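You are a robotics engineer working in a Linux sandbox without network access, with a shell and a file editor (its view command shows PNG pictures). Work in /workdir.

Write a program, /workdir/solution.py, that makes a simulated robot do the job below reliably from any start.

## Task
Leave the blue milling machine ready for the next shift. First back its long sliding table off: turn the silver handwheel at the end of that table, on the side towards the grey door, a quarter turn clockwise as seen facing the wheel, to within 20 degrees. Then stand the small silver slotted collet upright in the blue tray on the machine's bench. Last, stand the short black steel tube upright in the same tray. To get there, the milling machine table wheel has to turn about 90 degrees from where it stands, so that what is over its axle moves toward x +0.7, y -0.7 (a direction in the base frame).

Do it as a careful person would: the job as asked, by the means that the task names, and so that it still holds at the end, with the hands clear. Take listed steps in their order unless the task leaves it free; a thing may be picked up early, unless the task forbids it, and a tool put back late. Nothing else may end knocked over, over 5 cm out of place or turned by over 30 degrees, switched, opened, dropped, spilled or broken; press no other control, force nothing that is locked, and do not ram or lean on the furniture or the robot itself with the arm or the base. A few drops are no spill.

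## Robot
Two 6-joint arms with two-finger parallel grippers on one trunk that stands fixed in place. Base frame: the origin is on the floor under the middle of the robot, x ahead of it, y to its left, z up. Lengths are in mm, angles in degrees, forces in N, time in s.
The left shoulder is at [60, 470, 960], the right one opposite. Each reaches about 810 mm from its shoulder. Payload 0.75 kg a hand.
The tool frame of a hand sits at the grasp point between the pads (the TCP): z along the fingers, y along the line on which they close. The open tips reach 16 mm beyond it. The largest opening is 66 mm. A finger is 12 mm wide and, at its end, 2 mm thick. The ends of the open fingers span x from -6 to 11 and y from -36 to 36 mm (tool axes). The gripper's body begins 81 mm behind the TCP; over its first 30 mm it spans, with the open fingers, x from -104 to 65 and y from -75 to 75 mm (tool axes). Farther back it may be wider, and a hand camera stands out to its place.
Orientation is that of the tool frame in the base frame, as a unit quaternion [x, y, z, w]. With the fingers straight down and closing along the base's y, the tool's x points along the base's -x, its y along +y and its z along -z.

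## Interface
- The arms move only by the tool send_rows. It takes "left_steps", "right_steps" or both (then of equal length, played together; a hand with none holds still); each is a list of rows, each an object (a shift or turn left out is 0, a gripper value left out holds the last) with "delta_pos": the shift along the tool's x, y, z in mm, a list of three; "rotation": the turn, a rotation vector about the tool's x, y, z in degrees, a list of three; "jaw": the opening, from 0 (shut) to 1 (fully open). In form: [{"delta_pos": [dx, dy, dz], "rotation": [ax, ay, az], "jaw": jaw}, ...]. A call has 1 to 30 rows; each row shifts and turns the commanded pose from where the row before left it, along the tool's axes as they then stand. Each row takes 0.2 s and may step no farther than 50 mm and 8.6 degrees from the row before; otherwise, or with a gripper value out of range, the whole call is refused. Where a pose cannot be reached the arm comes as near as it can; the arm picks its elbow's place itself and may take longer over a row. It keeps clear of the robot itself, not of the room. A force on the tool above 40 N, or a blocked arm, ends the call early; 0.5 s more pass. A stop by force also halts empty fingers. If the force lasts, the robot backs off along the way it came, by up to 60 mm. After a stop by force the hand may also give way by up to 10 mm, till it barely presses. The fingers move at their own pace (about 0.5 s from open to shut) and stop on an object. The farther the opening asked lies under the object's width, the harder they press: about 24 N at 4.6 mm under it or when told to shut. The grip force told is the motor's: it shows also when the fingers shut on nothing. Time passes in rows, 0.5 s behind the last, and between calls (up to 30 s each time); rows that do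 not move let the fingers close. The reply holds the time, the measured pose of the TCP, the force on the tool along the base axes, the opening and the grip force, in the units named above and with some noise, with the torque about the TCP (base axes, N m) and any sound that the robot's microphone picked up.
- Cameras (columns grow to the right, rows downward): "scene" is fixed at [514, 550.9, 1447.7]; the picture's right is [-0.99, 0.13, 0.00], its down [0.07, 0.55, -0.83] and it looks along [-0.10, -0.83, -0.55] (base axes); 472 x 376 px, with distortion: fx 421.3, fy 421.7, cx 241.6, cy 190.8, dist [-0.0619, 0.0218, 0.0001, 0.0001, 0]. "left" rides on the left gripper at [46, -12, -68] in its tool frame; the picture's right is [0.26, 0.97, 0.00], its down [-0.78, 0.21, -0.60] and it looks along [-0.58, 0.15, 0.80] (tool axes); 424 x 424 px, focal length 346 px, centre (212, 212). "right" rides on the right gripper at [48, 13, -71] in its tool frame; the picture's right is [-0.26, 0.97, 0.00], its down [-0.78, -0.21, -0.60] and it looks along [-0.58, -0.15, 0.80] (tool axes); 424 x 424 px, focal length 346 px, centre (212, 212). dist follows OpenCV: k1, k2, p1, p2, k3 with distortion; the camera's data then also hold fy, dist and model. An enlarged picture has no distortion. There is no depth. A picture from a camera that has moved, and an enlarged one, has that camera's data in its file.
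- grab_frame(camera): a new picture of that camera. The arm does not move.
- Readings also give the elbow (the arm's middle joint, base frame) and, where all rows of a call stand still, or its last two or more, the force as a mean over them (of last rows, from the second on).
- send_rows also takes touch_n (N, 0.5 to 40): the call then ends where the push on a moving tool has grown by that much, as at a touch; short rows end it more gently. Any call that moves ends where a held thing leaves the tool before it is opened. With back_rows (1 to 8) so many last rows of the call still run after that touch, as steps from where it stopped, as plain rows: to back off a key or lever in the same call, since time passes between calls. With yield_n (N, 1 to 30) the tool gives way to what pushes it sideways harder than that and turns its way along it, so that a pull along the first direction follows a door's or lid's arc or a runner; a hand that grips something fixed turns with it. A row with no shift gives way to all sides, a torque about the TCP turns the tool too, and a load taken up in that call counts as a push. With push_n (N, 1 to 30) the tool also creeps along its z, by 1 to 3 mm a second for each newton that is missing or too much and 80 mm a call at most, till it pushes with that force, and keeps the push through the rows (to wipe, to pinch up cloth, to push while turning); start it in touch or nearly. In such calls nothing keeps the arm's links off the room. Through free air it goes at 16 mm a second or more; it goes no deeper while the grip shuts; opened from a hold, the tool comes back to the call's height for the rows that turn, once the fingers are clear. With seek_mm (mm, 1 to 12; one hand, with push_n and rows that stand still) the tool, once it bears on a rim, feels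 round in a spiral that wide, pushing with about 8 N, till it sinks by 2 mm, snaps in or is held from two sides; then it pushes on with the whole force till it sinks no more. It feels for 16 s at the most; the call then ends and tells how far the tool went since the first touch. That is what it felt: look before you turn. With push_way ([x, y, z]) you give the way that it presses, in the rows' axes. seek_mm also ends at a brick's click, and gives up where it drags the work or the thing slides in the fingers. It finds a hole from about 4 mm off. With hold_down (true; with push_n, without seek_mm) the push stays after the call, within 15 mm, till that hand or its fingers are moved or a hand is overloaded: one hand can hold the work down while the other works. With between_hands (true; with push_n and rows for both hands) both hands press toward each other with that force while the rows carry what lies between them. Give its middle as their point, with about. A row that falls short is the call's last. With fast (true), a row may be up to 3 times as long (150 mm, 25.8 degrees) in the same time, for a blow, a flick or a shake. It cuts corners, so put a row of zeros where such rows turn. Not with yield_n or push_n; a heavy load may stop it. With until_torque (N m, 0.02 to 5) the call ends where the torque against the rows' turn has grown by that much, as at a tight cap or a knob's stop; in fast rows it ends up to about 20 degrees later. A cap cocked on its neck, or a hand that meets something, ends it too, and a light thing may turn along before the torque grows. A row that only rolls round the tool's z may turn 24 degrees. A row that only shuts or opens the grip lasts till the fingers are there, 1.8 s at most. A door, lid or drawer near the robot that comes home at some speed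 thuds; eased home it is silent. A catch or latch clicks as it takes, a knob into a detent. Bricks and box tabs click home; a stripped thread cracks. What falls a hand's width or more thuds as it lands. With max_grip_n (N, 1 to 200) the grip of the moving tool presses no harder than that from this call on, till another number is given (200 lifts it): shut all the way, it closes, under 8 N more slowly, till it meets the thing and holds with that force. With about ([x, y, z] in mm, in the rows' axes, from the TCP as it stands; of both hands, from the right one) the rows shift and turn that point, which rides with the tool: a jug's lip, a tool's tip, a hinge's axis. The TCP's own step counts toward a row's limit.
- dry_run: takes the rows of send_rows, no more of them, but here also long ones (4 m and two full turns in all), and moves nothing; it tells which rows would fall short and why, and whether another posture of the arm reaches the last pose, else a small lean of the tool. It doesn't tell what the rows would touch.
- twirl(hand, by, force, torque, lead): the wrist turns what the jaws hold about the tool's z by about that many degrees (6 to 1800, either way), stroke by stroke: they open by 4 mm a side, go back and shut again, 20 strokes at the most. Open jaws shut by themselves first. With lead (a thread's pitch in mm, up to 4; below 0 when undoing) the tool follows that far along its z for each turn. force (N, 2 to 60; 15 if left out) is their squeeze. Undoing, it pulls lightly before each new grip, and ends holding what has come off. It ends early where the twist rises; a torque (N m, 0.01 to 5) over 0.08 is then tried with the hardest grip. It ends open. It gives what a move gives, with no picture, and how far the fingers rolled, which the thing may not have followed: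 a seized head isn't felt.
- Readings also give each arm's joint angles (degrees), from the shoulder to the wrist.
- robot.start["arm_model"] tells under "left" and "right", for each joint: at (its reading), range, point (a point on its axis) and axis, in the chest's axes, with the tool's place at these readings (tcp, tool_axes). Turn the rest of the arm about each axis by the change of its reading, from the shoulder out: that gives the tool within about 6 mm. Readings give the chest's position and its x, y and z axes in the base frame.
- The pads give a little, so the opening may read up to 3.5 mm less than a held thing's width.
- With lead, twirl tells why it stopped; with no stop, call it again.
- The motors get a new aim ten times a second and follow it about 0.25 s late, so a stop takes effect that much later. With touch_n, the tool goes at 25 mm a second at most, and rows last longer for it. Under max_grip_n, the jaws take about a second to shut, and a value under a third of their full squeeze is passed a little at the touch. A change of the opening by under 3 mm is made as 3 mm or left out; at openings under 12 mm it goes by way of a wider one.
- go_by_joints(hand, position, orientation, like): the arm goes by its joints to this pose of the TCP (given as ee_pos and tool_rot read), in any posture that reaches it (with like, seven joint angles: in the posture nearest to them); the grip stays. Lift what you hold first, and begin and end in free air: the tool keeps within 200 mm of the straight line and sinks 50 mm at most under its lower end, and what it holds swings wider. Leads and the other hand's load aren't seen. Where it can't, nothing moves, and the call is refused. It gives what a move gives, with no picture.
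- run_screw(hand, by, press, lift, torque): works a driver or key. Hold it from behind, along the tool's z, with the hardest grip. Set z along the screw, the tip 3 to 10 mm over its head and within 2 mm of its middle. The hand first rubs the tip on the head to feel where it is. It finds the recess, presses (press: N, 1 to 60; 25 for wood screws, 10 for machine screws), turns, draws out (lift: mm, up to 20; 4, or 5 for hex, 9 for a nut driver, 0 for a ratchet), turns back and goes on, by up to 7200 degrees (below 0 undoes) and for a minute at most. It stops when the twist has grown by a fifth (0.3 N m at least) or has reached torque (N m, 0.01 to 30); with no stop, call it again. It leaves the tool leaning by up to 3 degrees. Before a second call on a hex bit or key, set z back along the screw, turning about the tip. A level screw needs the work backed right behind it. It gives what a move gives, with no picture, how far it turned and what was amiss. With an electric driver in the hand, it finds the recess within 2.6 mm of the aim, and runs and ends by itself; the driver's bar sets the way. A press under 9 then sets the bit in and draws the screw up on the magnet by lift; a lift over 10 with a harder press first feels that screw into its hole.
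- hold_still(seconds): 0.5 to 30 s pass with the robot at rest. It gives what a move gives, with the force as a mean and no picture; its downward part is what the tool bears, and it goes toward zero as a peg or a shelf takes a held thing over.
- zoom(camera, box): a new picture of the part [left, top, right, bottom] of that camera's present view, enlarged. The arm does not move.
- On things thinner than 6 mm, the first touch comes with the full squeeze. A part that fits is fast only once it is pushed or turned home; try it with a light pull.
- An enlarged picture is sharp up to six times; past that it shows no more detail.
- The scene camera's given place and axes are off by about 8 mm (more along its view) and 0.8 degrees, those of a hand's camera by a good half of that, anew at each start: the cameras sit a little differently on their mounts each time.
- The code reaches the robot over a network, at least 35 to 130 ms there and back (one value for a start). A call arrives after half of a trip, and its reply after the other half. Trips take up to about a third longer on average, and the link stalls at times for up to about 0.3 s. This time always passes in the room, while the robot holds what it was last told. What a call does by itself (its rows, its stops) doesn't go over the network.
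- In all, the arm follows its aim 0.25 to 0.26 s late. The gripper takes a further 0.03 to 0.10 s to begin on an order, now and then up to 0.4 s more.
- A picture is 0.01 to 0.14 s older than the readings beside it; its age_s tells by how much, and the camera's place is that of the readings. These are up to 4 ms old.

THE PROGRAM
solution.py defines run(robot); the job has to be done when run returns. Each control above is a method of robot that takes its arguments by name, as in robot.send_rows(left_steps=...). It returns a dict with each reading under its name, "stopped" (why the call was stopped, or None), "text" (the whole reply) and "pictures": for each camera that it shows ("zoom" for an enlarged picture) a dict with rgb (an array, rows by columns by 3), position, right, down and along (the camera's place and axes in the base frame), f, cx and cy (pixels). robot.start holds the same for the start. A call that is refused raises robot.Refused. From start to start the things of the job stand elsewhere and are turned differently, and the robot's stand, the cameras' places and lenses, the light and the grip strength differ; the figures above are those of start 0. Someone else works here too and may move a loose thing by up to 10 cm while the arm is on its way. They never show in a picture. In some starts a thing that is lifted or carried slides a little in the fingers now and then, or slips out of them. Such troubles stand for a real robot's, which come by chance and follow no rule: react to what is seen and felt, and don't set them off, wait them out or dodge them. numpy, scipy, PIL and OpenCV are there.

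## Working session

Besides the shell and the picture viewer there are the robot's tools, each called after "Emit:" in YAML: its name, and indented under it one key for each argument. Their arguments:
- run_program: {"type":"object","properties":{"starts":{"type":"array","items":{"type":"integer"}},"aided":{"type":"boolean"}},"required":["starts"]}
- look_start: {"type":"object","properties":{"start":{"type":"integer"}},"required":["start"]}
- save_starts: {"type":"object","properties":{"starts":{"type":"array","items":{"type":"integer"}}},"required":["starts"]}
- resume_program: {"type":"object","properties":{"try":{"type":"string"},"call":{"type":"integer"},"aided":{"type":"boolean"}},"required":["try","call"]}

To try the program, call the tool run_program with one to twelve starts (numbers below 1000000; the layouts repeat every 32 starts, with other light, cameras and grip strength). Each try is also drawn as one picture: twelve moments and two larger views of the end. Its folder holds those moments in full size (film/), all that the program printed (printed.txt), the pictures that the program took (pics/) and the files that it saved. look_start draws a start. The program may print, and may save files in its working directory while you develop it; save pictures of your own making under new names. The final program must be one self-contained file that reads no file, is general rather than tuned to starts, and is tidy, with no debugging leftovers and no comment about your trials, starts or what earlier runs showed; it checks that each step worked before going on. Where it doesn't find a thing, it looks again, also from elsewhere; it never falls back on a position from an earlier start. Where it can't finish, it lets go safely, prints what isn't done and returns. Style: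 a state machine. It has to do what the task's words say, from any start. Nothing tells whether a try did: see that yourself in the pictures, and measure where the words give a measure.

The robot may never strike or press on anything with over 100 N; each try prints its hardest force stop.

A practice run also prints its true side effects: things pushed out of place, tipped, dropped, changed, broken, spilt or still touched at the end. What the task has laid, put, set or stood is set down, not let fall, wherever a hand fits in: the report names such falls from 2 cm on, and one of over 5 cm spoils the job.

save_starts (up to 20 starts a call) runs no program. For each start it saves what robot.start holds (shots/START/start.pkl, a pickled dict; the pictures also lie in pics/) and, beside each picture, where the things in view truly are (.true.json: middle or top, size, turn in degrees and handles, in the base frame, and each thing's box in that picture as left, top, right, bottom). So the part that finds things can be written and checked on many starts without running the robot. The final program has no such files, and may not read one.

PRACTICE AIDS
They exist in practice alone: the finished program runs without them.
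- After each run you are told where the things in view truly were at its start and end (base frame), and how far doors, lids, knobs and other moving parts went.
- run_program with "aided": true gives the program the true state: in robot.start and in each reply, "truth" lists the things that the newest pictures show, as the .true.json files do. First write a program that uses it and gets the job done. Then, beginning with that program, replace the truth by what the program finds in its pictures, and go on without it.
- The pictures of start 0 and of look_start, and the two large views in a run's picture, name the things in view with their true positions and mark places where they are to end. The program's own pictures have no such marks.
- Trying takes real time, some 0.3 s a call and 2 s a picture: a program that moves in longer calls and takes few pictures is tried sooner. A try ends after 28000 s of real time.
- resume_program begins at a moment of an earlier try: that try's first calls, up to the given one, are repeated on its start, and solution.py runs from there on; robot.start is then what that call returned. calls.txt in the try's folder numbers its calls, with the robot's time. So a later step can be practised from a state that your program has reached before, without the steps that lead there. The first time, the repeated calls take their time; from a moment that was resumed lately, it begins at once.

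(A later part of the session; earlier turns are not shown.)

Emit:
run_program:
  starts: [6,9,30,22]
  aided: true

```text
start 6: the program ran to its end; ended at 206 s after 108 calls; force stops 0; side effects: none; picture: runs/014_start6/film.png
truly, at the start (base frame, mm): milling machine table wheel middle [676.0, -395.0, 1046.0], turned to -0.0 degrees (shut -7200.0, open 7200.0); collet middle [443.0, 34.0, 867.0], turned 135.0 degrees; out tray top [513.0, -240.0, 855.0], turned 130.0 degrees; steel spacer middle [448.0, -21.0, 880.0], turned 140.0 degrees
truly, at the end (base frame, mm): milling machine table wheel middle [675.0, -395.0, 1052.0], turned to 87.4 degrees (shut -7200.0, open 7200.0); collet middle [543.0, -252.0, 872.0], turned 76.0 degrees; out tray top [514.0, -240.0, 855.0], turned 130.0 degrees; steel spacer middle [503.0, -218.0, 885.0], turned 122.0 degrees
truly, parts that move: milling machine table wheel turns from -7200 (shut) to 7200 (open) degrees: -0 at the start, -2.2 to 87.5 on the way, 87.4 at the end; milling machine cross wheel turns from -2400 (shut) to 4800 (open) degrees: -0 at the start, -0 to -0 on the way, -0 at the end; milling machine table slides from -60 (shut) to 60 (open) mm: -0 at the start, -0 to 0.7 on the way, 0.7 at the end; milling machine vice jaw slides from -1 (shut) to 46 (open) mm: -0 at the start, -0 to -0 on the way, -0 at the end; mill drawer unit chucks drawer slides from 0 (shut) to 257 (open) mm: 0 at the start, 0 to 0 on the way, 0 at the end; mill drawer unit parallels drawer slides from 0 (shut) to 257 (open) mm: 0 at the start, 0 to 0 on the way, 0 at the end; milling machine saddle slides from -20 (shut) to 40 (open) mm: -0 at the start, -0 to -0 on the way, -0 at the end
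Done: the wheel is turned by 88 degrees, and the collet and the tube stand in the tray.
end: setbacks 0 cpu 35 {'tube': array([ 506., -222.,  884.]), 'collet': array([ 548., -257.,  871.])}

start 9: the program ran to its end; ended at 179 s after 103 calls; force stops 0; side effects: none; picture: runs/014_start9/film.png
truly, at the start (base frame, mm): milling machine table wheel middle [807.0, -152.0, 1046.0], turned to -0.0 degrees (shut -7200.0, open 7200.0); collet middle [379.0, -128.0, 867.0], turned 77.0 degrees; out tray top [611.0, -129.0, 855.0], turned 18.0 degrees; steel spacer middle [373.0, -17.0, 880.0], turned 88.0 degrees; dispatch tray middle [611.0, -129.0, 871.0], turned 18.0 degrees
truly, at the end (base frame, mm): milling machine table wheel middle [806.0, -152.0, 1050.0], turned to 56.4 degrees (shut -7200.0, open 7200.0); collet middle [580.0, -138.0, 872.0], turned 81.0 degrees; out tray top [612.0, -128.0, 855.0], turned 18.0 degrees; steel spacer middle [641.0, -118.0, 885.0], turned 25.0 degrees
truly, parts that move: milling machine table wheel turns from -7200 (shut) to 7200 (open) degrees: -0 at the start, -0.1 to 57.8 on the way, 56.4 at the end; milling machine table slides from -60 (shut) to 60 (open) mm: -0 at the start, -0 to 0.5 on the way, 0.5 at the end; mill drawer unit chucks drawer slides from 0 (shut) to 257 (open) mm: 0 at the start, 0 to 0 on the way, 0 at the end; mill drawer unit parallels drawer slides from 0 (shut) to 257 (open) mm: 0 at the start, 0 to 0 on the way, 0 at the end; milling machine saddle slides from -20 (shut) to 40 (open) mm: -0 at the start, -0 to -0 on the way, -0 at the end
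GRIP_CRANK: no arm can hold the crank through its turn
Done: the wheel is turned by 91 degrees, and the collet and the tube stand in the tray.
end: setbacks 1 cpu 33 {'tube': array([ 634., -119.,  884.]), 'collet': array([ 572., -137.,  872.])}

start 30: the program ran to its end; ended at 265 s after 161 calls; force stops 1, the hardest at 40 N; side effects: bush is still touched; picture: runs/014_start30/film.png
truly, at the start (base frame, mm): milling machine table wheel middle [807.0, -152.0, 1046.0], turned to -0.0 degrees (shut -7200.0, open 7200.0); collet middle [343.0, -153.0, 867.0], turned 41.0 degrees; out tray top [659.0, -58.0, 854.0], turned -14.0 degrees; steel spacer middle [332.0, 19.0, 880.0], turned 1.0 degrees
truly, at the end (base frame, mm): milling machine table wheel middle [807.0, -153.0, 1053.0], turned to 95.6 degrees (shut -7200.0, open 7200.0); collet middle [626.0, -55.0, 871.0], turned -47.0 degrees; out tray top [658.0, -58.0, 854.0], turned -14.0 degrees; steel spacer middle [678.0, -65.0, 919.0], turned 53.0 degrees; dispatch tray middle [658.0, -58.0, 870.0], turned -14.0 degrees; milling machine saddle middle [820.0, 250.0, 991.0], slid to -0.0 (shut -20.0, open 40.0); milling machine table middle [817.0, 233.0, 1056.0], slid to 0.8 (shut -60.0, open 60.0); milling machine vice jaw middle [876.0, 219.0, 1148.0], slid to -0.0 (shut -1.0, open 46.0); milling machine cross wheel middle [1035.0, 129.0, 1004.0], turned to -0.0 degrees (shut -2400.0, open 4800.0); mill drawer unit chucks drawer middle [417.0, 90.0, 641.0], slid to 0.0 (shut 0.0, open 257.0); milling machine vice screw middle [957.0, 219.0, 1132.0], turned to -0.0 degrees (shut -90.0, open 4140.0)
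truly, parts that move: milling machine table wheel turns from -7200 (shut) to 7200 (open) degrees: -0 at the start, -0.1 to 95.6 on the way, 95.6 at the end; milling machine cross wheel turns from -2400 (shut) to 4800 (open) degrees: -0 at the start, -0 to -0 on the way, -0 at the end; milling machine table slides from -60 (shut) to 60 (open) mm: -0 at the start, -0 to 0.8 on the way, 0.8 at the end; milling machine vice jaw slides from -1 (shut) to 46 (open) mm: -0 at the start, -0 to -0 on the way, -0 at the end; mill drawer unit chucks drawer slides from 0 (shut) to 257 (open) mm: 0 at the start, 0 to 0 on the way, 0 at the end; mill drawer unit parallels drawer slides from 0 (shut) to 257 (open) mm: 0 at the start, 0 to 0 on the way, 0 at the end; milling machine saddle slides from -20 (shut) to 40 (open) mm: -0 at the start, -0 to -0 on the way, -0 at the end; milling machine vice screw turns from -90 (shut) to 4140 (open) degrees: -0 at the start, -0 to -0 on the way, -0 at the end
GRIP_CRANK: the wheel is not where it was
SET_DOWN: the tray is not where it was
SET_DOWN: the tray is not where it was
SET_DOWN: the tray is not where it was
SET_DOWN: the tray is not where it was
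  stop: 219.2 stopped in row 4 (right hand): the force on the tool passed its limit  [ 28.  21.  28.  46.  34. -55.]
SET_DOWN: the tray is not where it was
SET_DOWN: the tray is not where it was
SET_DOWN: the tray is not where it was
SET_DOWN: the tray is not where it was
SET_DOWN: the tray is not where it was
SET_DOWN: the tray is not where it was
Not done: ['tube']
end: setbacks 11 cpu 66 {'tube': array([678., -54., 914.]), 'collet': array([623., -36., 872.])}

start 22: the program ran to its end; ended at 464 s after 202 calls; force stops 3, the hardest at 58 N; side effects: collet tipped; collet was dropped, not set down; collet was let fall 7 cm into its place; picture: runs/014_start22/film.png
truly, at the start (base frame, mm): milling machine table wheel middle [747.0, -325.0, 1046.0], turned to -0.0 degrees (shut -7200.0, open 7200.0); collet middle [477.0, 115.0, 867.0], turned -94.0 degrees; out tray top [690.0, -191.0, 854.0], turned -73.0 degrees; steel spacer middle [636.0, -18.0, 880.0], turned -77.0 degrees
truly, at the end (base frame, mm): milling machine table wheel middle [745.0, -325.0, 1053.0], turned to 93.9 degrees (shut -7200.0, open 7200.0); collet middle [708.0, -194.0, 865.0], turned 120.0 degrees; out tray top [697.0, -190.0, 854.0], turned -71.0 degrees; steel spacer middle [636.0, -18.0, 880.0], turned -77.0 degrees
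truly, parts that move: milling machine table wheel turns from -7200 (shut) to 7200 (open) degrees: -0 at the start, -0.6 to 94.2 on the way, 93.9 at the end; milling machine cross wheel turns from -2400 (shut) to 4800 (open) degrees: -0 at the start, -0 to -0 on the way, -0 at the end; milling machine table slides from -60 (shut) to 60 (open) mm: -0 at the start, -0 to 0.8 on the way, 0.8 at the end; milling machine saddle slides from -20 (shut) to 40 (open) mm: -0 at the start, -0 to -0 on the way, -0 at the end; milling machine vice jaw slides from -1 (shut) to 46 (open) mm: 0 at the start, 0 to 0 on the way, -0 at the end; milling machine vice screw turns from -90 (shut) to 4140 (open) degrees: 0 at the start, 0 to 0 on the way, -0 at the end; milling machine spindle turns from 0 (shut) to 360 (open) degrees: 0 at the start, 0 to 0 on the way, 0 at the end; mill drawer unit chucks drawer slides from 0 (shut) to 257 (open) mm: 0 at the start, 0 to 0 on the way, 0 at the end
GRASP: the collet is not where it was
CARRY: the collet has left the fingers
APPROACH: the collet cannot be taken as planned
  stop: 273.5 stopped in row 5 (right hand): the force on the tool passed its limit  [23. 20. 26.  2. 50.  4.]
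GRASP: the right hand stays 17 mm from its aim
APPROACH: the collet cannot be taken as planned
GRASP: the right hand stays 9 mm from its aim
  stop: 430.2 stopped in row 3 (right hand): the force on the tool passed its limit  [22. 22. 29.  3. 46.  4.]
  stop: 432.4 stopped in row 2 (right hand): the force on the tool passed its limit  [22. 22. 29.  3. 47.  4.]
GRASP: the right hand stays 10 mm from its aim
PLAN: no arm can take the collet
PLAN: no arm can take the collet
Not done: ['collet', 'tube']
end: setbacks 9 cpu 157 {'collet': array([ 716., -204.,  867.]), 'tube': array([647., -26., 880.])}
```

```bash
cd /workdir/dev; wc -l p*.py; cat build.sh; cat p8_job.py
```

```text
  134 p1_geom.py
  210 p2_vision.py
  140 p3_models.py
  132 p4_find.py
  227 p5_arm.py
  174 p6_room.py
  165 p7_plan.py
  429 p8_job.py
 1611 total
#!/bin/sh
cd /workdir/dev; cat p1_geom.py p2_vision.py p3_models.py p4_find.py p5_arm.py p6_room.py p7_plan.py p8_job.py "$@" > ../solution.py; python -m pyflakes ../solution.py 2>/dev/null || python -m py_compile ../solution.py


# ---------------------------------------------------------------- the job, as a state machine

WHEEL_TURN = -90.0                      # clockwise as seen facing the wheel
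WHEEL_TOLERANCE, LONGEST_STROKE = 7.0, 54.0
CRANK_SQUEEZE = 12.0
REST = np.array([220.0, 0.0, 140.0])    # where a resting hand is, from its shoulder
AHEAD = np.array(list(itertools.product(range(400, 851, 90), range(-500, 201, 100), (850, 1050))), float)
MILL_SEEN, WHEEL_SEEN, SEEN, FOUND = 0.33, 0.35, 0.4, 0.52      # least scores: of what is expected, or searched for
MOST_SETBACKS = 8                       # for one step of the job

State = enum.Enum("State", "PARK FIND_MILL READ_WHEEL GRIP_CRANK TURN_CRANK SURVEY PLAN APPROACH GRASP CARRY "
                           "SET_DOWN RELEASE CHECK FINAL_CHECK RECOVER GIVE_UP DONE")


def name_of(what):
    return getattr(what, "name", what)


class Job:
    """Each state is the method of its name and returns the next state; a Setback leads to RECOVER."""

    def __init__(self, robot):
        self.robot = robot
        self.arms = [Arm(robot, "right"), Arm(robot, "left")]
        self.room = Room(self.arms)
        self.overview = View(robot.start["pictures"]["scene"])
        self.steps = ["wheel", COLLET, TUBE]
        self.crank_goal = self.stroke_end = self.move = self.load = self.target = None
        self.setbacks = Counter()

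    def run(self):
        state = State.PARK
        while state is not State.DONE:
            try:
                state = getattr(self, state.name.lower())()
            except (Setback, self.robot.Refused) as trouble:
                print("%s: %s" % (state.name, trouble))
                self.setbacks[self.step] += 1
                state = State.RECOVER if self.setbacks[self.step] <= MOST_SETBACKS else State.GIVE_UP

    @property
    def step(self):
        return self.steps[0] if self.steps else None

    # ---- moving

    def use(self, arm):
        if arm is not self.arm:
            self.rest(self.arm)
            self.arm = arm

    def travel(self, arm, goal):
        for _ in range(4):
            if gap(arm.tool, goal) < 8 and np.linalg.norm(turn_of(goal[:3, :3].T @ arm.tool[:3, :3])) < 3:
                return
            if self.room.mill is None:
                path = arm.swing(arm.posture, arm.joints(goal)[0])
            else:
                path = self.room.route(arm, goal, self.load if arm is self.arm else None)
            if path is None:
                raise Setback("there is no clear way for the %s arm" % arm.side)
            stopped = arm.play(path)
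            self.check_hold()
            if not stopped:
                return
            if arm.posture[2] > 45:
                break
        raise Setback("the %s arm was stopped on its way" % arm.side)

    def settle(self, goal, tolerance):
        """Goes straight to the goal and corrects until the tool is there."""
        for _ in range(4):
            if gap(self.arm.tool, goal) < tolerance:
                return
            self.arm.glide(goal)
            self.check_hold()
        if gap(self.arm.tool, goal) > tolerance + 6:
            raise Setback("the %s hand stays %.0f mm from its aim" % (self.arm.side, gap(self.arm.tool, goal)))

    def lower(self, tool, deepest):
        """Goes down from the tool pose until the hand stays behind its aim because the load is borne."""
        for depth in np.arange(1, deepest, 4):
            goal = raised(tool, -depth)
            stopped = self.arm.glide(goal, 4, learn=False)
            self.check_hold()
            if not stopped and depth > 1 and self.arm.tool[2, 3] - goal[2, 3] > 5:
                return
        raise Setback("the %s does not come to rest" % self.load.thing.name)

    def let_go(self, opening):
        """Opens the fingers that far if they grip something, and draws them back."""
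        self.load = None
        if self.arm.gripping:
            self.arm.relax()
            self.arm.set_jaws(opening)
        self.settle(backed(self.arm.tool, 65), 10)
        if self.arm.opening < FULL_OPENING - 3:
            self.arm.set_jaws(FULL_OPENING)

    def rest(self, arm, swing=0.0):
        """Draws the arm in to its shoulder, out of the scene camera's way."""
        work = AHEAD if self.room.mill is None else place(self.room.mill, [*bench_spots(60), HUB[:3, 3]])
        tools = [pose(arm.shoulder + turn(UP * azimuth) @ REST, aim(azimuth, 0))
                 for azimuth in (arm.first_azimuth + swing, arm.first_azimuth / 2 + swing, swing)]
        hidden = [arm.body(arm.joints(tool)).hides(work, self.overview.camera[:3, 3]).mean() for tool in tools]
        self.travel(arm, tools[np.argmin(np.round(hidden, 1))])

    def holds(self, thing):
        return -8 < self.arm.opening - 2 * thing.radius < 4

    def check_hold(self):
        if self.load and not self.holds(self.load.thing):
            raise Setback("the %s has left the fingers" % self.load.thing.name)

    # ---- looking

    def scene_view(self, point=None):
        """The scene camera's view, enlarged round the point if one is given."""
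        if point is None:
            picture = self.robot.grab_frame(camera="scene")["pictures"]["scene"]
        else:
            size, seen_at = self.overview.size, place(inverse(self.room.scene_error), point)
            half = size / size[1] * min(110 * self.overview.scale(seen_at), size[1] / 4)
            middle = np.clip(self.overview.pixels(seen_at), half, size - half)
            box = [int(round(edge)) for edge in (*(middle - half), *(middle + half))]
            picture = self.robot.zoom(camera="scene", box=box)["pictures"]["zoom"]
        arms = [(np.eye(4), [arm.body() for arm in self.arms])]
        return View(picture, self.room.scene_error @ given_camera(picture), arms)

    def hand_view(self):
        return self.arm.view(self.arm.picture())

    def go_to_see(self, point, distance, side, leave_out=()):
        vantage = choose_vantage(self.room, self.arm, point, distance, side, self.load, leave_out)
        if not np.isfinite(vantage.cost):
            raise Setback("the %s hand cannot get a view of that place" % self.arm.side)
        self.travel(self.arm, vantage.tool)

    def adopt(self, view, fit, frame):
        """Learns where the hand is, and shifts the whole room, from the fit of something expected in the frame."""
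        self.arm.adopt(fit.camera)
        view.move_to(fit.camera)
        self.room.shift(pose((fit.pose - frame)[:3, 3]))

    def sight_wheel(self, reach, close=True):
        room, view = self.room, self.hand_view()
        model, hub = together((wheel_edges(room.crank) if close else mill_edges, inverse(AT_HUB))), room.mill @ AT_HUB
        fit = track(view, model, [hub], reach, (reach / 4, reach / 4, 0, 0, 0, 0), HAND_CAMERA_SD, 0.12)
        if fit.score < WHEEL_SEEN:
            raise Setback("the wheel is not where it was")
        self.adopt(view, fit, hub)
        return view

    def sight_thing(self, view, thing, reach):
        frame = self.room.things[thing]
        fallen = 4 * (abs(frame[2, 2]) < 0.9)
        fit = track(view.behind(self.room.screens([thing])), thing.edges, spun(thing, frame), reach,
                    (reach / 4, reach / 4, 0, fallen, fallen, 6), HAND_CAMERA_SD)
        if fit.score < SEEN:
            raise Setback("the %s is not where it was" % thing.name)
        self.adopt(view, fit, frame)
        self.room.things[thing] = fit.pose

    def sight_tray(self, view, reach):
        """Finds the tray again, if enough of it is in the hand's view."""
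        fit = track(view.behind(self.room.screens(["tray"])), tray_edges, [self.room.tray], reach,
                    (reach / 4, reach / 4, 0, 0, 0, 0), HAND_CAMERA_SD, 0.07)
        if fit.score >= SEEN:
            self.adopt(view, fit, self.room.tray)
        elif fit is not NO_FIT:
            raise Setback("the tray is not where it was")

    def sight_load(self, view):
        """Measures how the thing sits in the fingers."""
        thing, tool = self.load.thing, self.arm.tool
        fit = track(view.behind([]), thing.edges, spun(thing, tool @ self.load.grip), 10, (4, 4, 4, 6, 6, 6))
        if fit.score < SEEN:
            raise Setback("the %s does not sit in the fingers as it did" % thing.name)
        self.load = Load(thing, inverse(tool) @ fit.pose)
        self.room.things[thing] = fit.pose

    def bench_views(self, missing, hints):
        """Views of the bench for as long as they are asked for: from the scene camera, then from the hand."""
        yield self.scene_view()
        tiles = list(place(self.room.mill, bench_spots(150)))
        for point in [hints[what] for what in missing if what in hints] + tiles:
            yield self.scene_view(point)
        for point in [hints[what] for what in missing if what in hints] + tiles:
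            if np.isfinite(choose_vantage(self.room, self.arm, point, 270, UP, self.load, missing).cost):
                self.go_to_see(point, 270, UP, missing)
                yield self.hand_view()

    # ---- states: getting ready

    def park(self):
        for arm in self.arms:
            arm.view(self.robot.start["pictures"][arm.side])
            for swing in (0, -15, 15):
                self.rest(arm, swing)
                arm.view(arm.picture())
                if arm.mount_score >= 0.7:
                    break
        return State.FIND_MILL

    def find_mill(self):
        room, view = self.room, self.scene_view()
        fit = find_mill(view, [arm.shoulder for arm in self.arms])
        if fit.score < MILL_SEEN:
            raise Setback("the milling machine is not to be seen")
        room.mill, room.scene_error = fit.pose, fit.camera @ inverse(view.camera) @ room.scene_error
        return State.READ_WHEEL

    # ---- states: the wheel

    def read_wheel(self):
        room = self.room
        hub, front = place(room.mill, HUB[:3, 3] - [0, 30, 0]), room.mill[:3, :3] @ [-0.4, -1, 0.4]
        self.use(min(self.arms, key=lambda arm: choose_vantage(room, arm, hub, 230, front).cost))
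        self.go_to_see(hub, 230, front)
        view = self.sight_wheel(45, close=False)
        angles = np.arange(-180.0, 180) if room.crank is None else room.crank + np.arange(-70.0, 71)
        score, angle = find_crank(view.behind(room.screens()), room.mill, angles)
        if score < SEEN:
            raise Setback("the wheel's crank is not to be seen")
        room.crank = angle
        if self.crank_goal is None:
            self.crank_goal = angle + WHEEL_TURN
        left = self.crank_goal - angle
        if abs(left) < WHEEL_TOLERANCE + self.setbacks["wheel"]:
            self.steps.remove("wheel")
            return State.SURVEY
        self.stroke_end = angle + left / np.ceil(abs(left) / LONGEST_STROKE)
        return State.GRIP_CRANK

    def grip_crank(self):
        room = self.room
        arm, hold = plan_stroke(room, self.arms, self.stroke_end)
        self.use(arm)
        self.travel(arm, backed(hold, 60))
        self.sight_wheel(20)
        hold = inverse(room.mill) @ plan_stroke(room, [arm], self.stroke_end)[1]
        self.travel(arm, room.mill @ backed(hold, 60))
        self.settle(room.mill @ backed(hold, 25), 6)
        self.sight_wheel(10)
        self.settle(room.mill @ hold, 3)
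        arm.set_jaws(0, CRANK_SQUEEZE)
        if not CRANK_RADIUS < arm.opening < 2.5 * CRANK_RADIUS:
            raise Setback("the fingers missed the crank")
        return State.TURN_CRANK

    def turn_crank(self):
        """Takes the crank round in short moves, leaning on it the more the farther it has trailed."""
        room, arm = self.room, self.arm
        angles = np.linspace(room.crank, self.stroke_end, int(abs(self.stroke_end - room.crank) / 1.5) + 2)
        whole = crank_paths(room, arm, arm.posture[None], angles)[:, 0]
        pads = carried(arm.forward(whole)[0] @ arm.error, [PAD])[:, 0]
        done, push, brace = 0, 6.0, 0.1
        for _ in range(14):
            ahead = min(done + 8, len(angles) - 1)
            path = crank_paths(room, arm, arm.posture[None], np.linspace(angles[done], angles[ahead], 4))[1:, 0]
            if min(whole[:, 2].min(), path[:, 2].min()) < 1:
                raise Setback("the hand cannot follow the crank from this grip")
            way = unit(crank_point(room, angles[ahead]) - crank_point(room, angles[done]))
            stopped = arm.play(path - [0, 0, brace, 0, 0, 0], push * arm.leaning(path[-1], way), learn=False)
            done = np.argmin(np.linalg.norm(pads - place(arm.tool, PAD), axis=1))
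            if done >= len(angles) - 3 or not arm.gripping:
                break
            if stopped:
                brace += 0.25
            else:
                push = np.clip(push + 0.7 * (ahead - done) * np.linalg.norm(pads[1] - pads[0]), 0, 35)
        room.crank = angles[done]
        self.let_go(FULL_OPENING)
        if done < len(angles) / 2:
            raise Setback("the wheel did not follow the hand")
        return State.READ_WHEEL

    # ---- states: the loose things

    def survey(self):
        """Finds the tray and the things that are still to be moved."""
        room = self.room
        missing = ["tray"] + self.steps[bool(self.load):]
        hints = {thing: frame[:3, 3] for thing, frame in room.things.items()}
        if not self.load:
            self.rest(self.arm)
        for view in self.bench_views(missing, hints):
            for what in list(missing):
                view.behind(room.screens(missing))
                if what == "tray":
                    fit = find_tray(view, room.mill)
                else:
                    fit = find_thing(view, what, place(room.mill, bench_spots(70)), FOUND)
                if fit.score >= FOUND:
                    room.put(what, fit.pose, view.camera[:3, 3])
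                    missing.remove(what)
                elif fit.score >= SEEN or what not in hints and fit is not NO_FIT:
                    hints[what] = fit.pose[:3, 3]
            if not missing:
                break
        if "tray" in missing or self.step in missing:
            raise Setback("the %s is not to be found" % name_of(missing[0]))
        return State.CARRY if self.load else State.PLAN

    def plan(self):
        room, thing = self.room, self.step
        self.move = plan_move(room, thing, *tray_targets(room, thing)) \
            or plan_move(room, thing, *bench_targets(room, thing))
        if self.move is None:
            raise Setback("no arm can take the %s" % thing.name)
        self.use(self.move.arm)
        return State.APPROACH

    def pick_pose(self):
        return aligned(self.move.pick, self.move.grip, self.room.things[self.step])

    def approach(self):
        thing, middle = self.step, self.room.things[self.step][:3, 3]
        self.go_to_see(middle, 200, unit(place(self.move.pick, self.arm.mount[:3, 3]) - middle) + UP, [thing])
        self.sight_thing(self.hand_view(), thing, 22 + 3 * self.setbacks[thing])
        pick = choose_pick(self.room, self.arm, thing, self.move.grip)
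        if not np.isfinite(pick.cost):
            raise Setback("the %s cannot be taken as planned" % thing.name)
        self.move = self.move._replace(pick=pick.tool)
        return State.GRASP

    def grasp(self):
        thing, arm = self.step, self.arm
        self.travel(arm, backed(self.pick_pose(), 70))
        arm.set_jaws(approach_opening(thing))
        self.sight_thing(self.hand_view(), thing, 15)
        for back, tolerance in ((32, 3), (0, 2)):
            self.settle(backed(self.pick_pose(), back), tolerance)
            self.sight_thing(self.hand_view(), thing, 8)
        self.settle(self.pick_pose(), 2.5)
        grip = inverse(arm.tool) @ self.room.things[thing]
        arm.set_jaws(0)
        if not self.holds(thing):
            raise Setback("the fingers missed the %s" % thing.name)
        self.load = Load(thing, nudged(grip, (0, -grip[1, 3], 0)))
        self.settle(raised(arm.tool, 45), 10)
        return State.CARRY

    def carry(self):
        room, thing = self.room, self.step
        self.sight_load(self.hand_view())
        for targets in (tray_targets, bench_targets):
            choice = choose_place(room, self.arm, self.load, *targets(room, thing))
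            if np.isfinite(choice.cost):
                self.move = self.move._replace(place=choice.tool)
                self.target = inverse(room.mill) @ choice.tool @ self.load.grip
                self.travel(self.arm, raised(choice.tool, 55))
                return State.SET_DOWN
        raise Setback("the %s cannot be set down from this grip" % thing.name)

    def place_pose(self):
        return aligned(self.move.place, self.load.grip, self.room.mill @ self.target)

    def set_down(self):
        room, grip = self.room, self.load.grip
        view = self.scene_view().behind(room.screens(["tray", self.step]))
        fit = track(view, tray_edges, [room.tray], 5, (2, 2, 1, 0, 0, 1), least_share=0.25)
        if fit is not NO_FIT and fit.score < SEEN:
            raise Setback("the tray is not where it was")
        for height, reach in ((28, 16), (8, 8), (0, 6)):
            view = self.hand_view()
            self.sight_load(view)
            if gap(grip, self.load.grip) > 4 or angle_between(grip[:3, 2], self.load.grip[:3, 2]) > 7:
                raise Setback("the %s has slid in the fingers" % self.step.name)
            self.sight_tray(view, reach)
            if height:
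                self.settle(raised(self.place_pose(), height), 2.5)
        self.lower(self.place_pose(), 22)
        return State.RELEASE

    def release(self):
        room, thing, view = self.room, self.step, self.hand_view()
        self.sight_load(view)
        self.sight_tray(view, 6)
        frame, target = self.arm.tool @ self.load.grip, room.mill @ self.target
        if frame[2, 3] - target[2, 3] > 12 or angle_between(frame[:3, 2], target[:3, 2]) > 13:
            raise Setback("the %s does not rest on its foot" % thing.name)
        room.things[thing] = pose((*frame[:2, 3], target[2, 3]), target[:3, :3])
        self.let_go(release_opening(thing))
        return State.CHECK

    def check(self):
        view = self.hand_view()
        self.sight_tray(view, 12)
        self.sight_thing(view, self.step, 12)
        if self.room.stands_in_tray(self.step):
            self.steps.pop(0)
        return State.SURVEY if self.steps else State.FINAL_CHECK

    def final_check(self):
        room = self.room
        self.go_to_see(room.tray[:3, 3] + UP * 20, 230, UP, room.things)
        view = self.hand_view()
        self.sight_tray(view, 25)
        for thing in (COLLET, TUBE):
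            self.sight_thing(view, thing, 12)
        self.rest(self.arm)
        print("Done: the wheel is turned by %.0f degrees, and the collet and the tube stand in the tray."
              % (self.crank_goal - WHEEL_TURN - room.crank))
        return State.DONE

    # ---- states: trouble

    def recover(self):
        arm = self.arm
        if self.room.mill is None:
            return State.FIND_MILL
        if self.load and self.holds(self.load.thing):
            self.settle(raised(arm.tool, max(BENCH_Z + 85 - arm.tool[2, 3], 0)), 10)
            return State.SURVEY
        if arm.opening < FULL_OPENING - 3:
            self.let_go(arm.opening + 16)
        return State.READ_WHEEL if self.step == "wheel" else State.SURVEY if self.steps else State.FINAL_CHECK

    def give_up(self):
        print("Not done:", [name_of(step) for step in self.steps])
        return State.DONE


def run(robot):
    Job(robot).run()
```

```bash
cd /workdir/dev; cat p1_geom.py p2_vision.py
```

```text
import enum
import functools
import itertools
from collections import Counter, namedtuple

import cv2
import numpy as np
from scipy.spatial import ConvexHull
from scipy.spatial.transform import Rotation

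UP = np.array([0.0, 0.0, 1.0])


# ---------------------------------------------------------------- geometry

def unit(v):
    v = np.asarray(v, float)
    return v / (np.linalg.norm(v, axis=-1, keepdims=True) + 1e-12)


def turn(vector_deg):
    return Rotation.from_rotvec(vector_deg, degrees=True).as_matrix()


def turn_of(matrix):
    return Rotation.from_matrix(matrix).as_rotvec(degrees=True)


def pose(at=(0, 0, 0), axes=np.eye(3)):
    result = np.eye(4)
    result[:3, :3], result[:3, 3] = axes, at
    return result


def place(frame, points):
    return np.asarray(points, float) @ frame[:3, :3].T + frame[:3, 3]


def poses(places, axes):
    result = np.tile(np.eye(4), (len(places), 1, 1))
    result[:, :3, :3], result[:, :3, 3] = axes, places
    return result


def carried(frames, points):
    """The points placed by each of the frames."""
    return np.einsum("nij,kj->nki", frames[:, :3, :3], points) + frames[:, None, :3, 3]


def inverse(frame):
    return pose(-frame[:3, 3] @ frame[:3, :3], frame[:3, :3].T)


def nudged(frame, shift=(0, 0, 0), spin=(0, 0, 0)):
    """The frame shifted, and turned about its own origin, along the outer axes."""
    return pose(frame[:3, 3] + shift, turn(spin) @ frame[:3, :3])


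def aim(azimuth, pitch):
    """Axes whose z points straight down at pitch 0, and level toward the azimuth at pitch 90."""
    return turn([0, 0, azimuth]) @ turn([0, 180 - pitch, 0])


def heading(v):
    return np.degrees(np.arctan2(v[1], v[0]))


def angle_between(a, b):
    return np.degrees(np.arccos(np.clip(unit(a) @ unit(b), -1, 1)))


def gap(a, b):
    """The distance between the origins of two frames."""
    return np.linalg.norm(a[:3, 3] - b[:3, 3])


def circle(radius, z, count=32):
    a = np.linspace(0, 2 * np.pi, count, endpoint=False)
    return np.c_[radius * np.cos(a), radius * np.sin(a), np.full(count, float(z))]


def rounded_rectangle(half_x, half_y, radius, z):
    a = np.radians([q * 90 + k * 22.5 for q in range(4) for k in range(5)])
    signs = np.repeat([[1, 1], [-1, 1], [-1, -1], [1, -1]], 5, axis=0)
    xy = signs * [half_x - radius, half_y - radius] + radius * np.c_[np.cos(a), np.sin(a)]
    return np.c_[xy, np.full(len(a), float(z))]


def block(xs, ys, zs, chamfer=0.0):
    corners = np.array(list(itertools.product(xs, ys, zs)), float)
    if not chamfer:
        return corners
    inward = np.sign(corners.mean(0) - corners) * chamfer
    return np.vstack([corners + inward * (1 - np.eye(3)[k]) for k in range(3)])


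class Solid:
    """A convex body, given by its corners."""

    def __init__(self, *corners):
        self.corners = np.vstack(corners)
        self.planes = np.unique(ConvexHull(self.corners).equations.round(5), axis=0)

    def distance(self, points):
        """How far the points lie outside (never more than they truly do)."""
        return (points @ self.planes[:, :3].T + self.planes[:, 3]).max(-1)

    def hides(self, points, eye, skin=1.0):
        at_point = points @ self.planes[:, :3].T + self.planes[:, 3] + skin
        at_eye = self.planes[:, :3] @ eye + self.planes[:, 3] + skin
        crossing = at_point / (at_point - at_eye + 1e-9)
        enter = np.where(at_point > 0, np.where(at_eye > 0, 2, crossing), 0).max(1)
        leave = np.where((at_point <= 0) & (at_eye > 0), crossing, 1).min(1)
        return enter < leave

    def outline(self, eye):
        """The closed chain of corners that bounds the body as seen from the eye."""
        rays = self.corners - eye
        plane = self.planes[np.argmax(self.planes[:, :3] @ eye + self.planes[:, 3]), :3]
        across = unit(np.cross(plane, [0.31, 0.53, 0.79]))
        flat = rays @ np.c_[across, np.cross(plane, across)] / np.maximum(-rays @ plane, 1e-3)[:, None]
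        return self.corners[cv2.convexHull(flat.astype(np.float32), returnPoints=False).ravel()]


class Balls:
    """A body made of balls."""

    def __init__(self, centres, radii):
        self.centres, self.radii = centres, radii

    def hides(self, points, eye, skin=1.0):
        rays, offsets = points - eye, self.centres - eye
        share = np.clip(rays @ offsets.T / (rays ** 2).sum(1)[:, None], 0, 1)
        return (np.linalg.norm(offsets - share[..., None] * rays[:, None], axis=-1) < self.radii - skin).any(1)


# ---------------------------------------------------------------- pictures and edge models

DARK, BRIGHT, BLUE, ANY = range(4)      # what the inner side of an edge looks like
DIRECTIONS = 16

Edges = namedtuple("Edges", "points tangents outward kinds")
Fit = namedtuple("Fit", "pose camera score share")


def chain(corners, kind, spacing, inside, closed=True):
    """Evenly spaced edge samples along a chain of corners; `inside` is a point on its inner side."""
    corners = np.asarray(corners, float)
    if closed:
        corners = np.vstack([corners, corners[:1]])
    steps = np.diff(corners, axis=0)
    ends = np.cumsum(np.linalg.norm(steps, axis=1))
    count = max(int(round(ends[-1] / spacing)), 2)
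    along = (np.arange(count) + 0.5) * ends[-1] / count
    k = np.searchsorted(ends, along)
    tangents = unit(steps[k])
    points = corners[k + 1] - tangents * (ends[k] - along)[:, None]
    return Edges(points, tangents, unit(points - inside), np.full(count, kind))


def contour(solid, kind, spacing, eye):
    return chain(solid.outline(eye), kind, spacing, solid.corners.mean(0))


def joined(parts):
    return Edges(*(np.concatenate(field) for field in zip(*parts)))


def only(edges, keep):
    return Edges(*(field[keep] for field in edges))


def together(*parts):
    """One model made of (model, frame) pairs."""
    def model(eye):
        found = [(part(place(inverse(frame), eye)), frame) for part, frame in parts]
        return joined([Edges(place(frame, edges.points), edges.tangents @ frame[:3, :3].T,
                             edges.outward @ frame[:3, :3].T, edges.kinds) for edges, frame in found])
    return model


def in_sight(edges, solids, eye):
    for solid in solids:
        edges = only(edges, ~solid.hides(edges.points, eye))
    return edges


class View:
    """A picture with its camera, able to find and fit edge models.

    A model is a function from the eye's place in the thing's frame to the edges seen from there.
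    Screens are (frame, solids) pairs that may stand between the camera and a thing; `robot` holds the robot's own.
    A hand's camera is uncertain about the `tool` that carries it.
    """

    def __init__(self, picture, camera=None, robot=(), tool=None):
        self.camera = given_camera(picture) if camera is None else camera
        self.robot, self.screens = list(robot), list(robot)
        self.pivot = (self.camera if tool is None else tool)[:3, 3]
        self.f, self.centre = picture["f"], np.array([picture["cx"] - 0.5, picture["cy"] - 0.5])
        self.rgb = picture["rgb"]
        if picture.get("dist") is not None:
            lens = np.array([[self.f, 0, self.centre[0]], [0, self.f, self.centre[1]], [0, 0, 1]])
            real = lens.copy()
            real[1, 1] = picture.get("fy", self.f)
            self.rgb = cv2.undistort(self.rgb, real, np.array(picture["dist"], float), None, lens)
        self.size = np.array(self.rgb.shape[1::-1])
        smooth = cv2.GaussianBlur(self.rgb.astype(np.float32), (0, 0), 0.8)
        self.light = np.log(smooth.mean(2) + 15)
        self.blue = (smooth[..., 2] - smooth[..., 0]) / (smooth.sum(2) + 40)
        self.slopes = np.dstack([cv2.Sobel(layer, cv2.CV_32F, dx, 1 - dx, scale=gain / 8)
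                                 for layer, gain in ((self.light, 1), (self.blue, 2)) for dx in (1, 0)])
        self.maps = {}

    def behind(self, screens):
        self.screens = self.robot + list(screens)
        return self

    def move_to(self, camera):
        """Takes the camera, and the hand that it sees, to where it was found to be."""
        change = camera @ inverse(self.camera)
        self.camera, self.pivot = camera, place(change, self.pivot)
        self.robot = [(change @ frame, solids) for frame, solids in self.robot]

    def pixels(self, points, camera=None):
        local = place(inverse(self.camera if camera is None else camera), points)
        return self.centre + self.f * local[..., :2] / np.maximum(local[..., 2:], 1.0)

    def ray(self, pixel):
        return self.camera[:3, :3] @ np.r_[(pixel - self.centre) / self.f, 1]

    def scale(self, point):
        """Pixels to the mm at the point."""
        return self.f / max((point - self.camera[:3, 3]) @ self.camera[:3, 2], 20.0)

    def shifted(self, frame, shift):
        """The frame moved across the view so that its image moves by the shift."""
        return nudged(frame, self.camera[:3, :2] @ shift / self.scale(frame[:3, 3]))

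    def shows(self, pixels, margin=3):
        return ((pixels >= margin) & (pixels < self.size - 1 - margin)).all(-1)

    def project(self, model, frame, camera):
        """The model's edges that the picture can show: points, pixels, normals, kinds and their share."""
        eye = camera[:3, 3]
        edges = model(place(inverse(frame), eye))
        points = place(frame, edges.points)
        pixels = self.pixels(points, camera)
        along = unit(self.pixels(points + edges.tangents @ frame[:3, :3].T * 0.2, camera) - pixels)
        out = self.pixels(points + edges.outward @ frame[:3, :3].T * 0.2, camera) - pixels
        normals = np.c_[along[:, 1], -along[:, 0]]
        normals *= np.where((normals * out).sum(1) < 0, -1, 1)[:, None]
        keep = self.shows(pixels) & ((points - eye) @ camera[:3, 2] > 20)
        for where, solids in self.screens:
            local = inverse(where)
            for solid in solids:
                keep[keep] = ~solid.hides(place(local, points[keep]), place(local, eye), skin=0)
        return points[keep], pixels[keep], normals[keep], edges.kinds[keep], keep.sum() / max(len(keep), 1)

    @staticmethod
    def response(slopes, normals, kinds):
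        """The slope across an edge, in the sense that its kind expects, and how well its direction agrees."""
        light = slopes[..., 0] * normals[..., 0] + slopes[..., 1] * normals[..., 1]
        blue = slopes[..., 2] * normals[..., 0] + slopes[..., 3] * normals[..., 1]
        across = np.choose(kinds, [light, -light, -blue, np.hypot(light, blue)])
        light, blue = np.hypot(slopes[..., 0], slopes[..., 1]), np.hypot(slopes[..., 2], slopes[..., 3])
        whole = np.choose(kinds, [light, light, blue, np.hypot(light, blue)])
        across = np.maximum(across, 0)
        return across, (across / (whole + 1e-6)) ** 6 * across / (across + 0.025)

    def evidence(self, kind, direction, pad):
        key = kind, direction % (DIRECTIONS // 2 if kind == ANY else DIRECTIONS), pad
        if key not in self.maps:
            a = direction * 2 * np.pi / DIRECTIONS
            agreement = self.response(self.slopes, np.float32([np.cos(a), np.sin(a)]), kind)[1]
            spread = cv2.dilate(agreement, np.ones((3, 3), np.uint8))
            self.maps[key] = np.pad(cv2.blur(spread, (3, 3)), pad)
        return self.maps[key]

    def scan(self, model, frame, reach, least_share=0.3):
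        """Slides the model's image by up to `reach` pixels; gives the best score and its shift."""
        _, pixels, normals, kinds, share = self.project(model, frame, self.camera)
        if share < least_share or len(pixels) < 12:
            return 0.0, np.zeros(2)
        pad = 128
        reach = int(min(reach, pad))
        directions = np.round(np.arctan2(normals[:, 1], normals[:, 0]) * DIRECTIONS / (2 * np.pi)).astype(int)
        total = np.zeros((2 * reach + 1,) * 2, np.float32)
        for (u, v), kind, direction in zip(np.round(pixels).astype(int) + pad - reach, kinds, directions):
            total += self.evidence(kind, direction, pad)[v:v + 2 * reach + 1, u:u + 2 * reach + 1]
        _, best, _, at = cv2.minMaxLoc(total)
        return best / len(pixels) * share ** 0.25, np.array(at, float) - reach

    def fit(self, model, frame, thing_sd, camera_sd=(0,) * 6, toward=None, reaches=(6, 4, 3, 3, 2, 2)):
        """Moves the thing and the camera, within their (mm, degree) uncertainties, onto the picture's edges.

        It first makes the thing look as it would in the frame `toward`.
        """
        sd = np.r_[thing_sd, camera_sd].astype(float)
        state, camera, current, quality = np.zeros(12), self.camera, frame, np.zeros(0)
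        for reach in (() if toward is None else (0, 0)) + tuple(reaches):
            points, pixels, normals, kinds, share = self.project(model, current, camera)
            if len(points) < 10:
                return Fit(frame, self.camera, 0.0, 0.0)
            if reach:
                gaps, quality = self.nearest_edges(pixels, normals, kinds, reach)
            else:
                wanted = self.pixels(place(toward @ inverse(current), points))
                gaps, quality = ((wanted - pixels) * normals).sum(1), np.ones(len(points))
            local = place(inverse(camera), points)
            pull = np.c_[normals, -(normals * local[:, :2]).sum(1) / local[:, 2]] * self.f / local[:, 2:]
            pull = pull @ camera[:3, :3].T
            jacobian = np.c_[pull, np.radians(np.cross(points - current[:3, 3], pull)),
                             -pull, -np.radians(np.cross(points - self.pivot, pull))] * sd
            step, tolerance = np.zeros(12), max(reach / 3, 0.7) if reach else 1.5
            for k in range(5):
                miss = (gaps - jacobian @ step) / tolerance * (k > 0 and reach > 0)
                weights = quality / (1 + miss ** 2 / 2) ** 2 / tolerance ** 2 * min(1, 40 / len(points))
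                step = np.linalg.solve(jacobian.T @ (jacobian * weights[:, None]) + np.eye(12),
                                       jacobian.T @ (gaps * weights) - state)
            state += step
            change = state * sd
            current = nudged(frame, change[:3], change[3:6])
            camera = pose(self.pivot + change[6:9], turn(change[9:])) @ pose(-self.pivot) @ self.camera
        agreement = quality * (np.abs(gaps - jacobian @ step) < 1.5)
        return Fit(current, camera, float(agreement.mean()), share)

    def nearest_edges(self, pixels, normals, kinds, reach):
        offsets = np.arange(-reach - 0.5, reach + 0.75, 0.5)
        spots = (pixels[:, None] + offsets[:, None] * normals[:, None]).astype(np.float32)
        slopes = cv2.remap(self.slopes, spots[..., 0], spots[..., 1], cv2.INTER_LINEAR)
        across, agreement = self.response(slopes, normals[:, None], kinds[:, None])
        before, middle, after = across[:, :-2], across[:, 1:-1], across[:, 2:]
        merit = agreement[:, 1:-1] * ((middle >= before) & (middle > after))
        k = np.argmax(merit * (1 - 0.4 * (offsets[1:-1] / reach) ** 2), axis=1)
        i = np.arange(len(k))
        bend = np.minimum(before[i, k] - 2 * middle[i, k] + after[i, k], -1e-6)
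        between = np.clip((before[i, k] - after[i, k]) / (2 * bend), -1, 1)
        return offsets[k + 1] + 0.5 * between, merit[i, k]


def given_camera(picture):
    axes = np.c_[picture["right"], picture["down"], picture["along"]]
    return pose(picture["position"], Rotation.from_matrix(axes).as_matrix())
```

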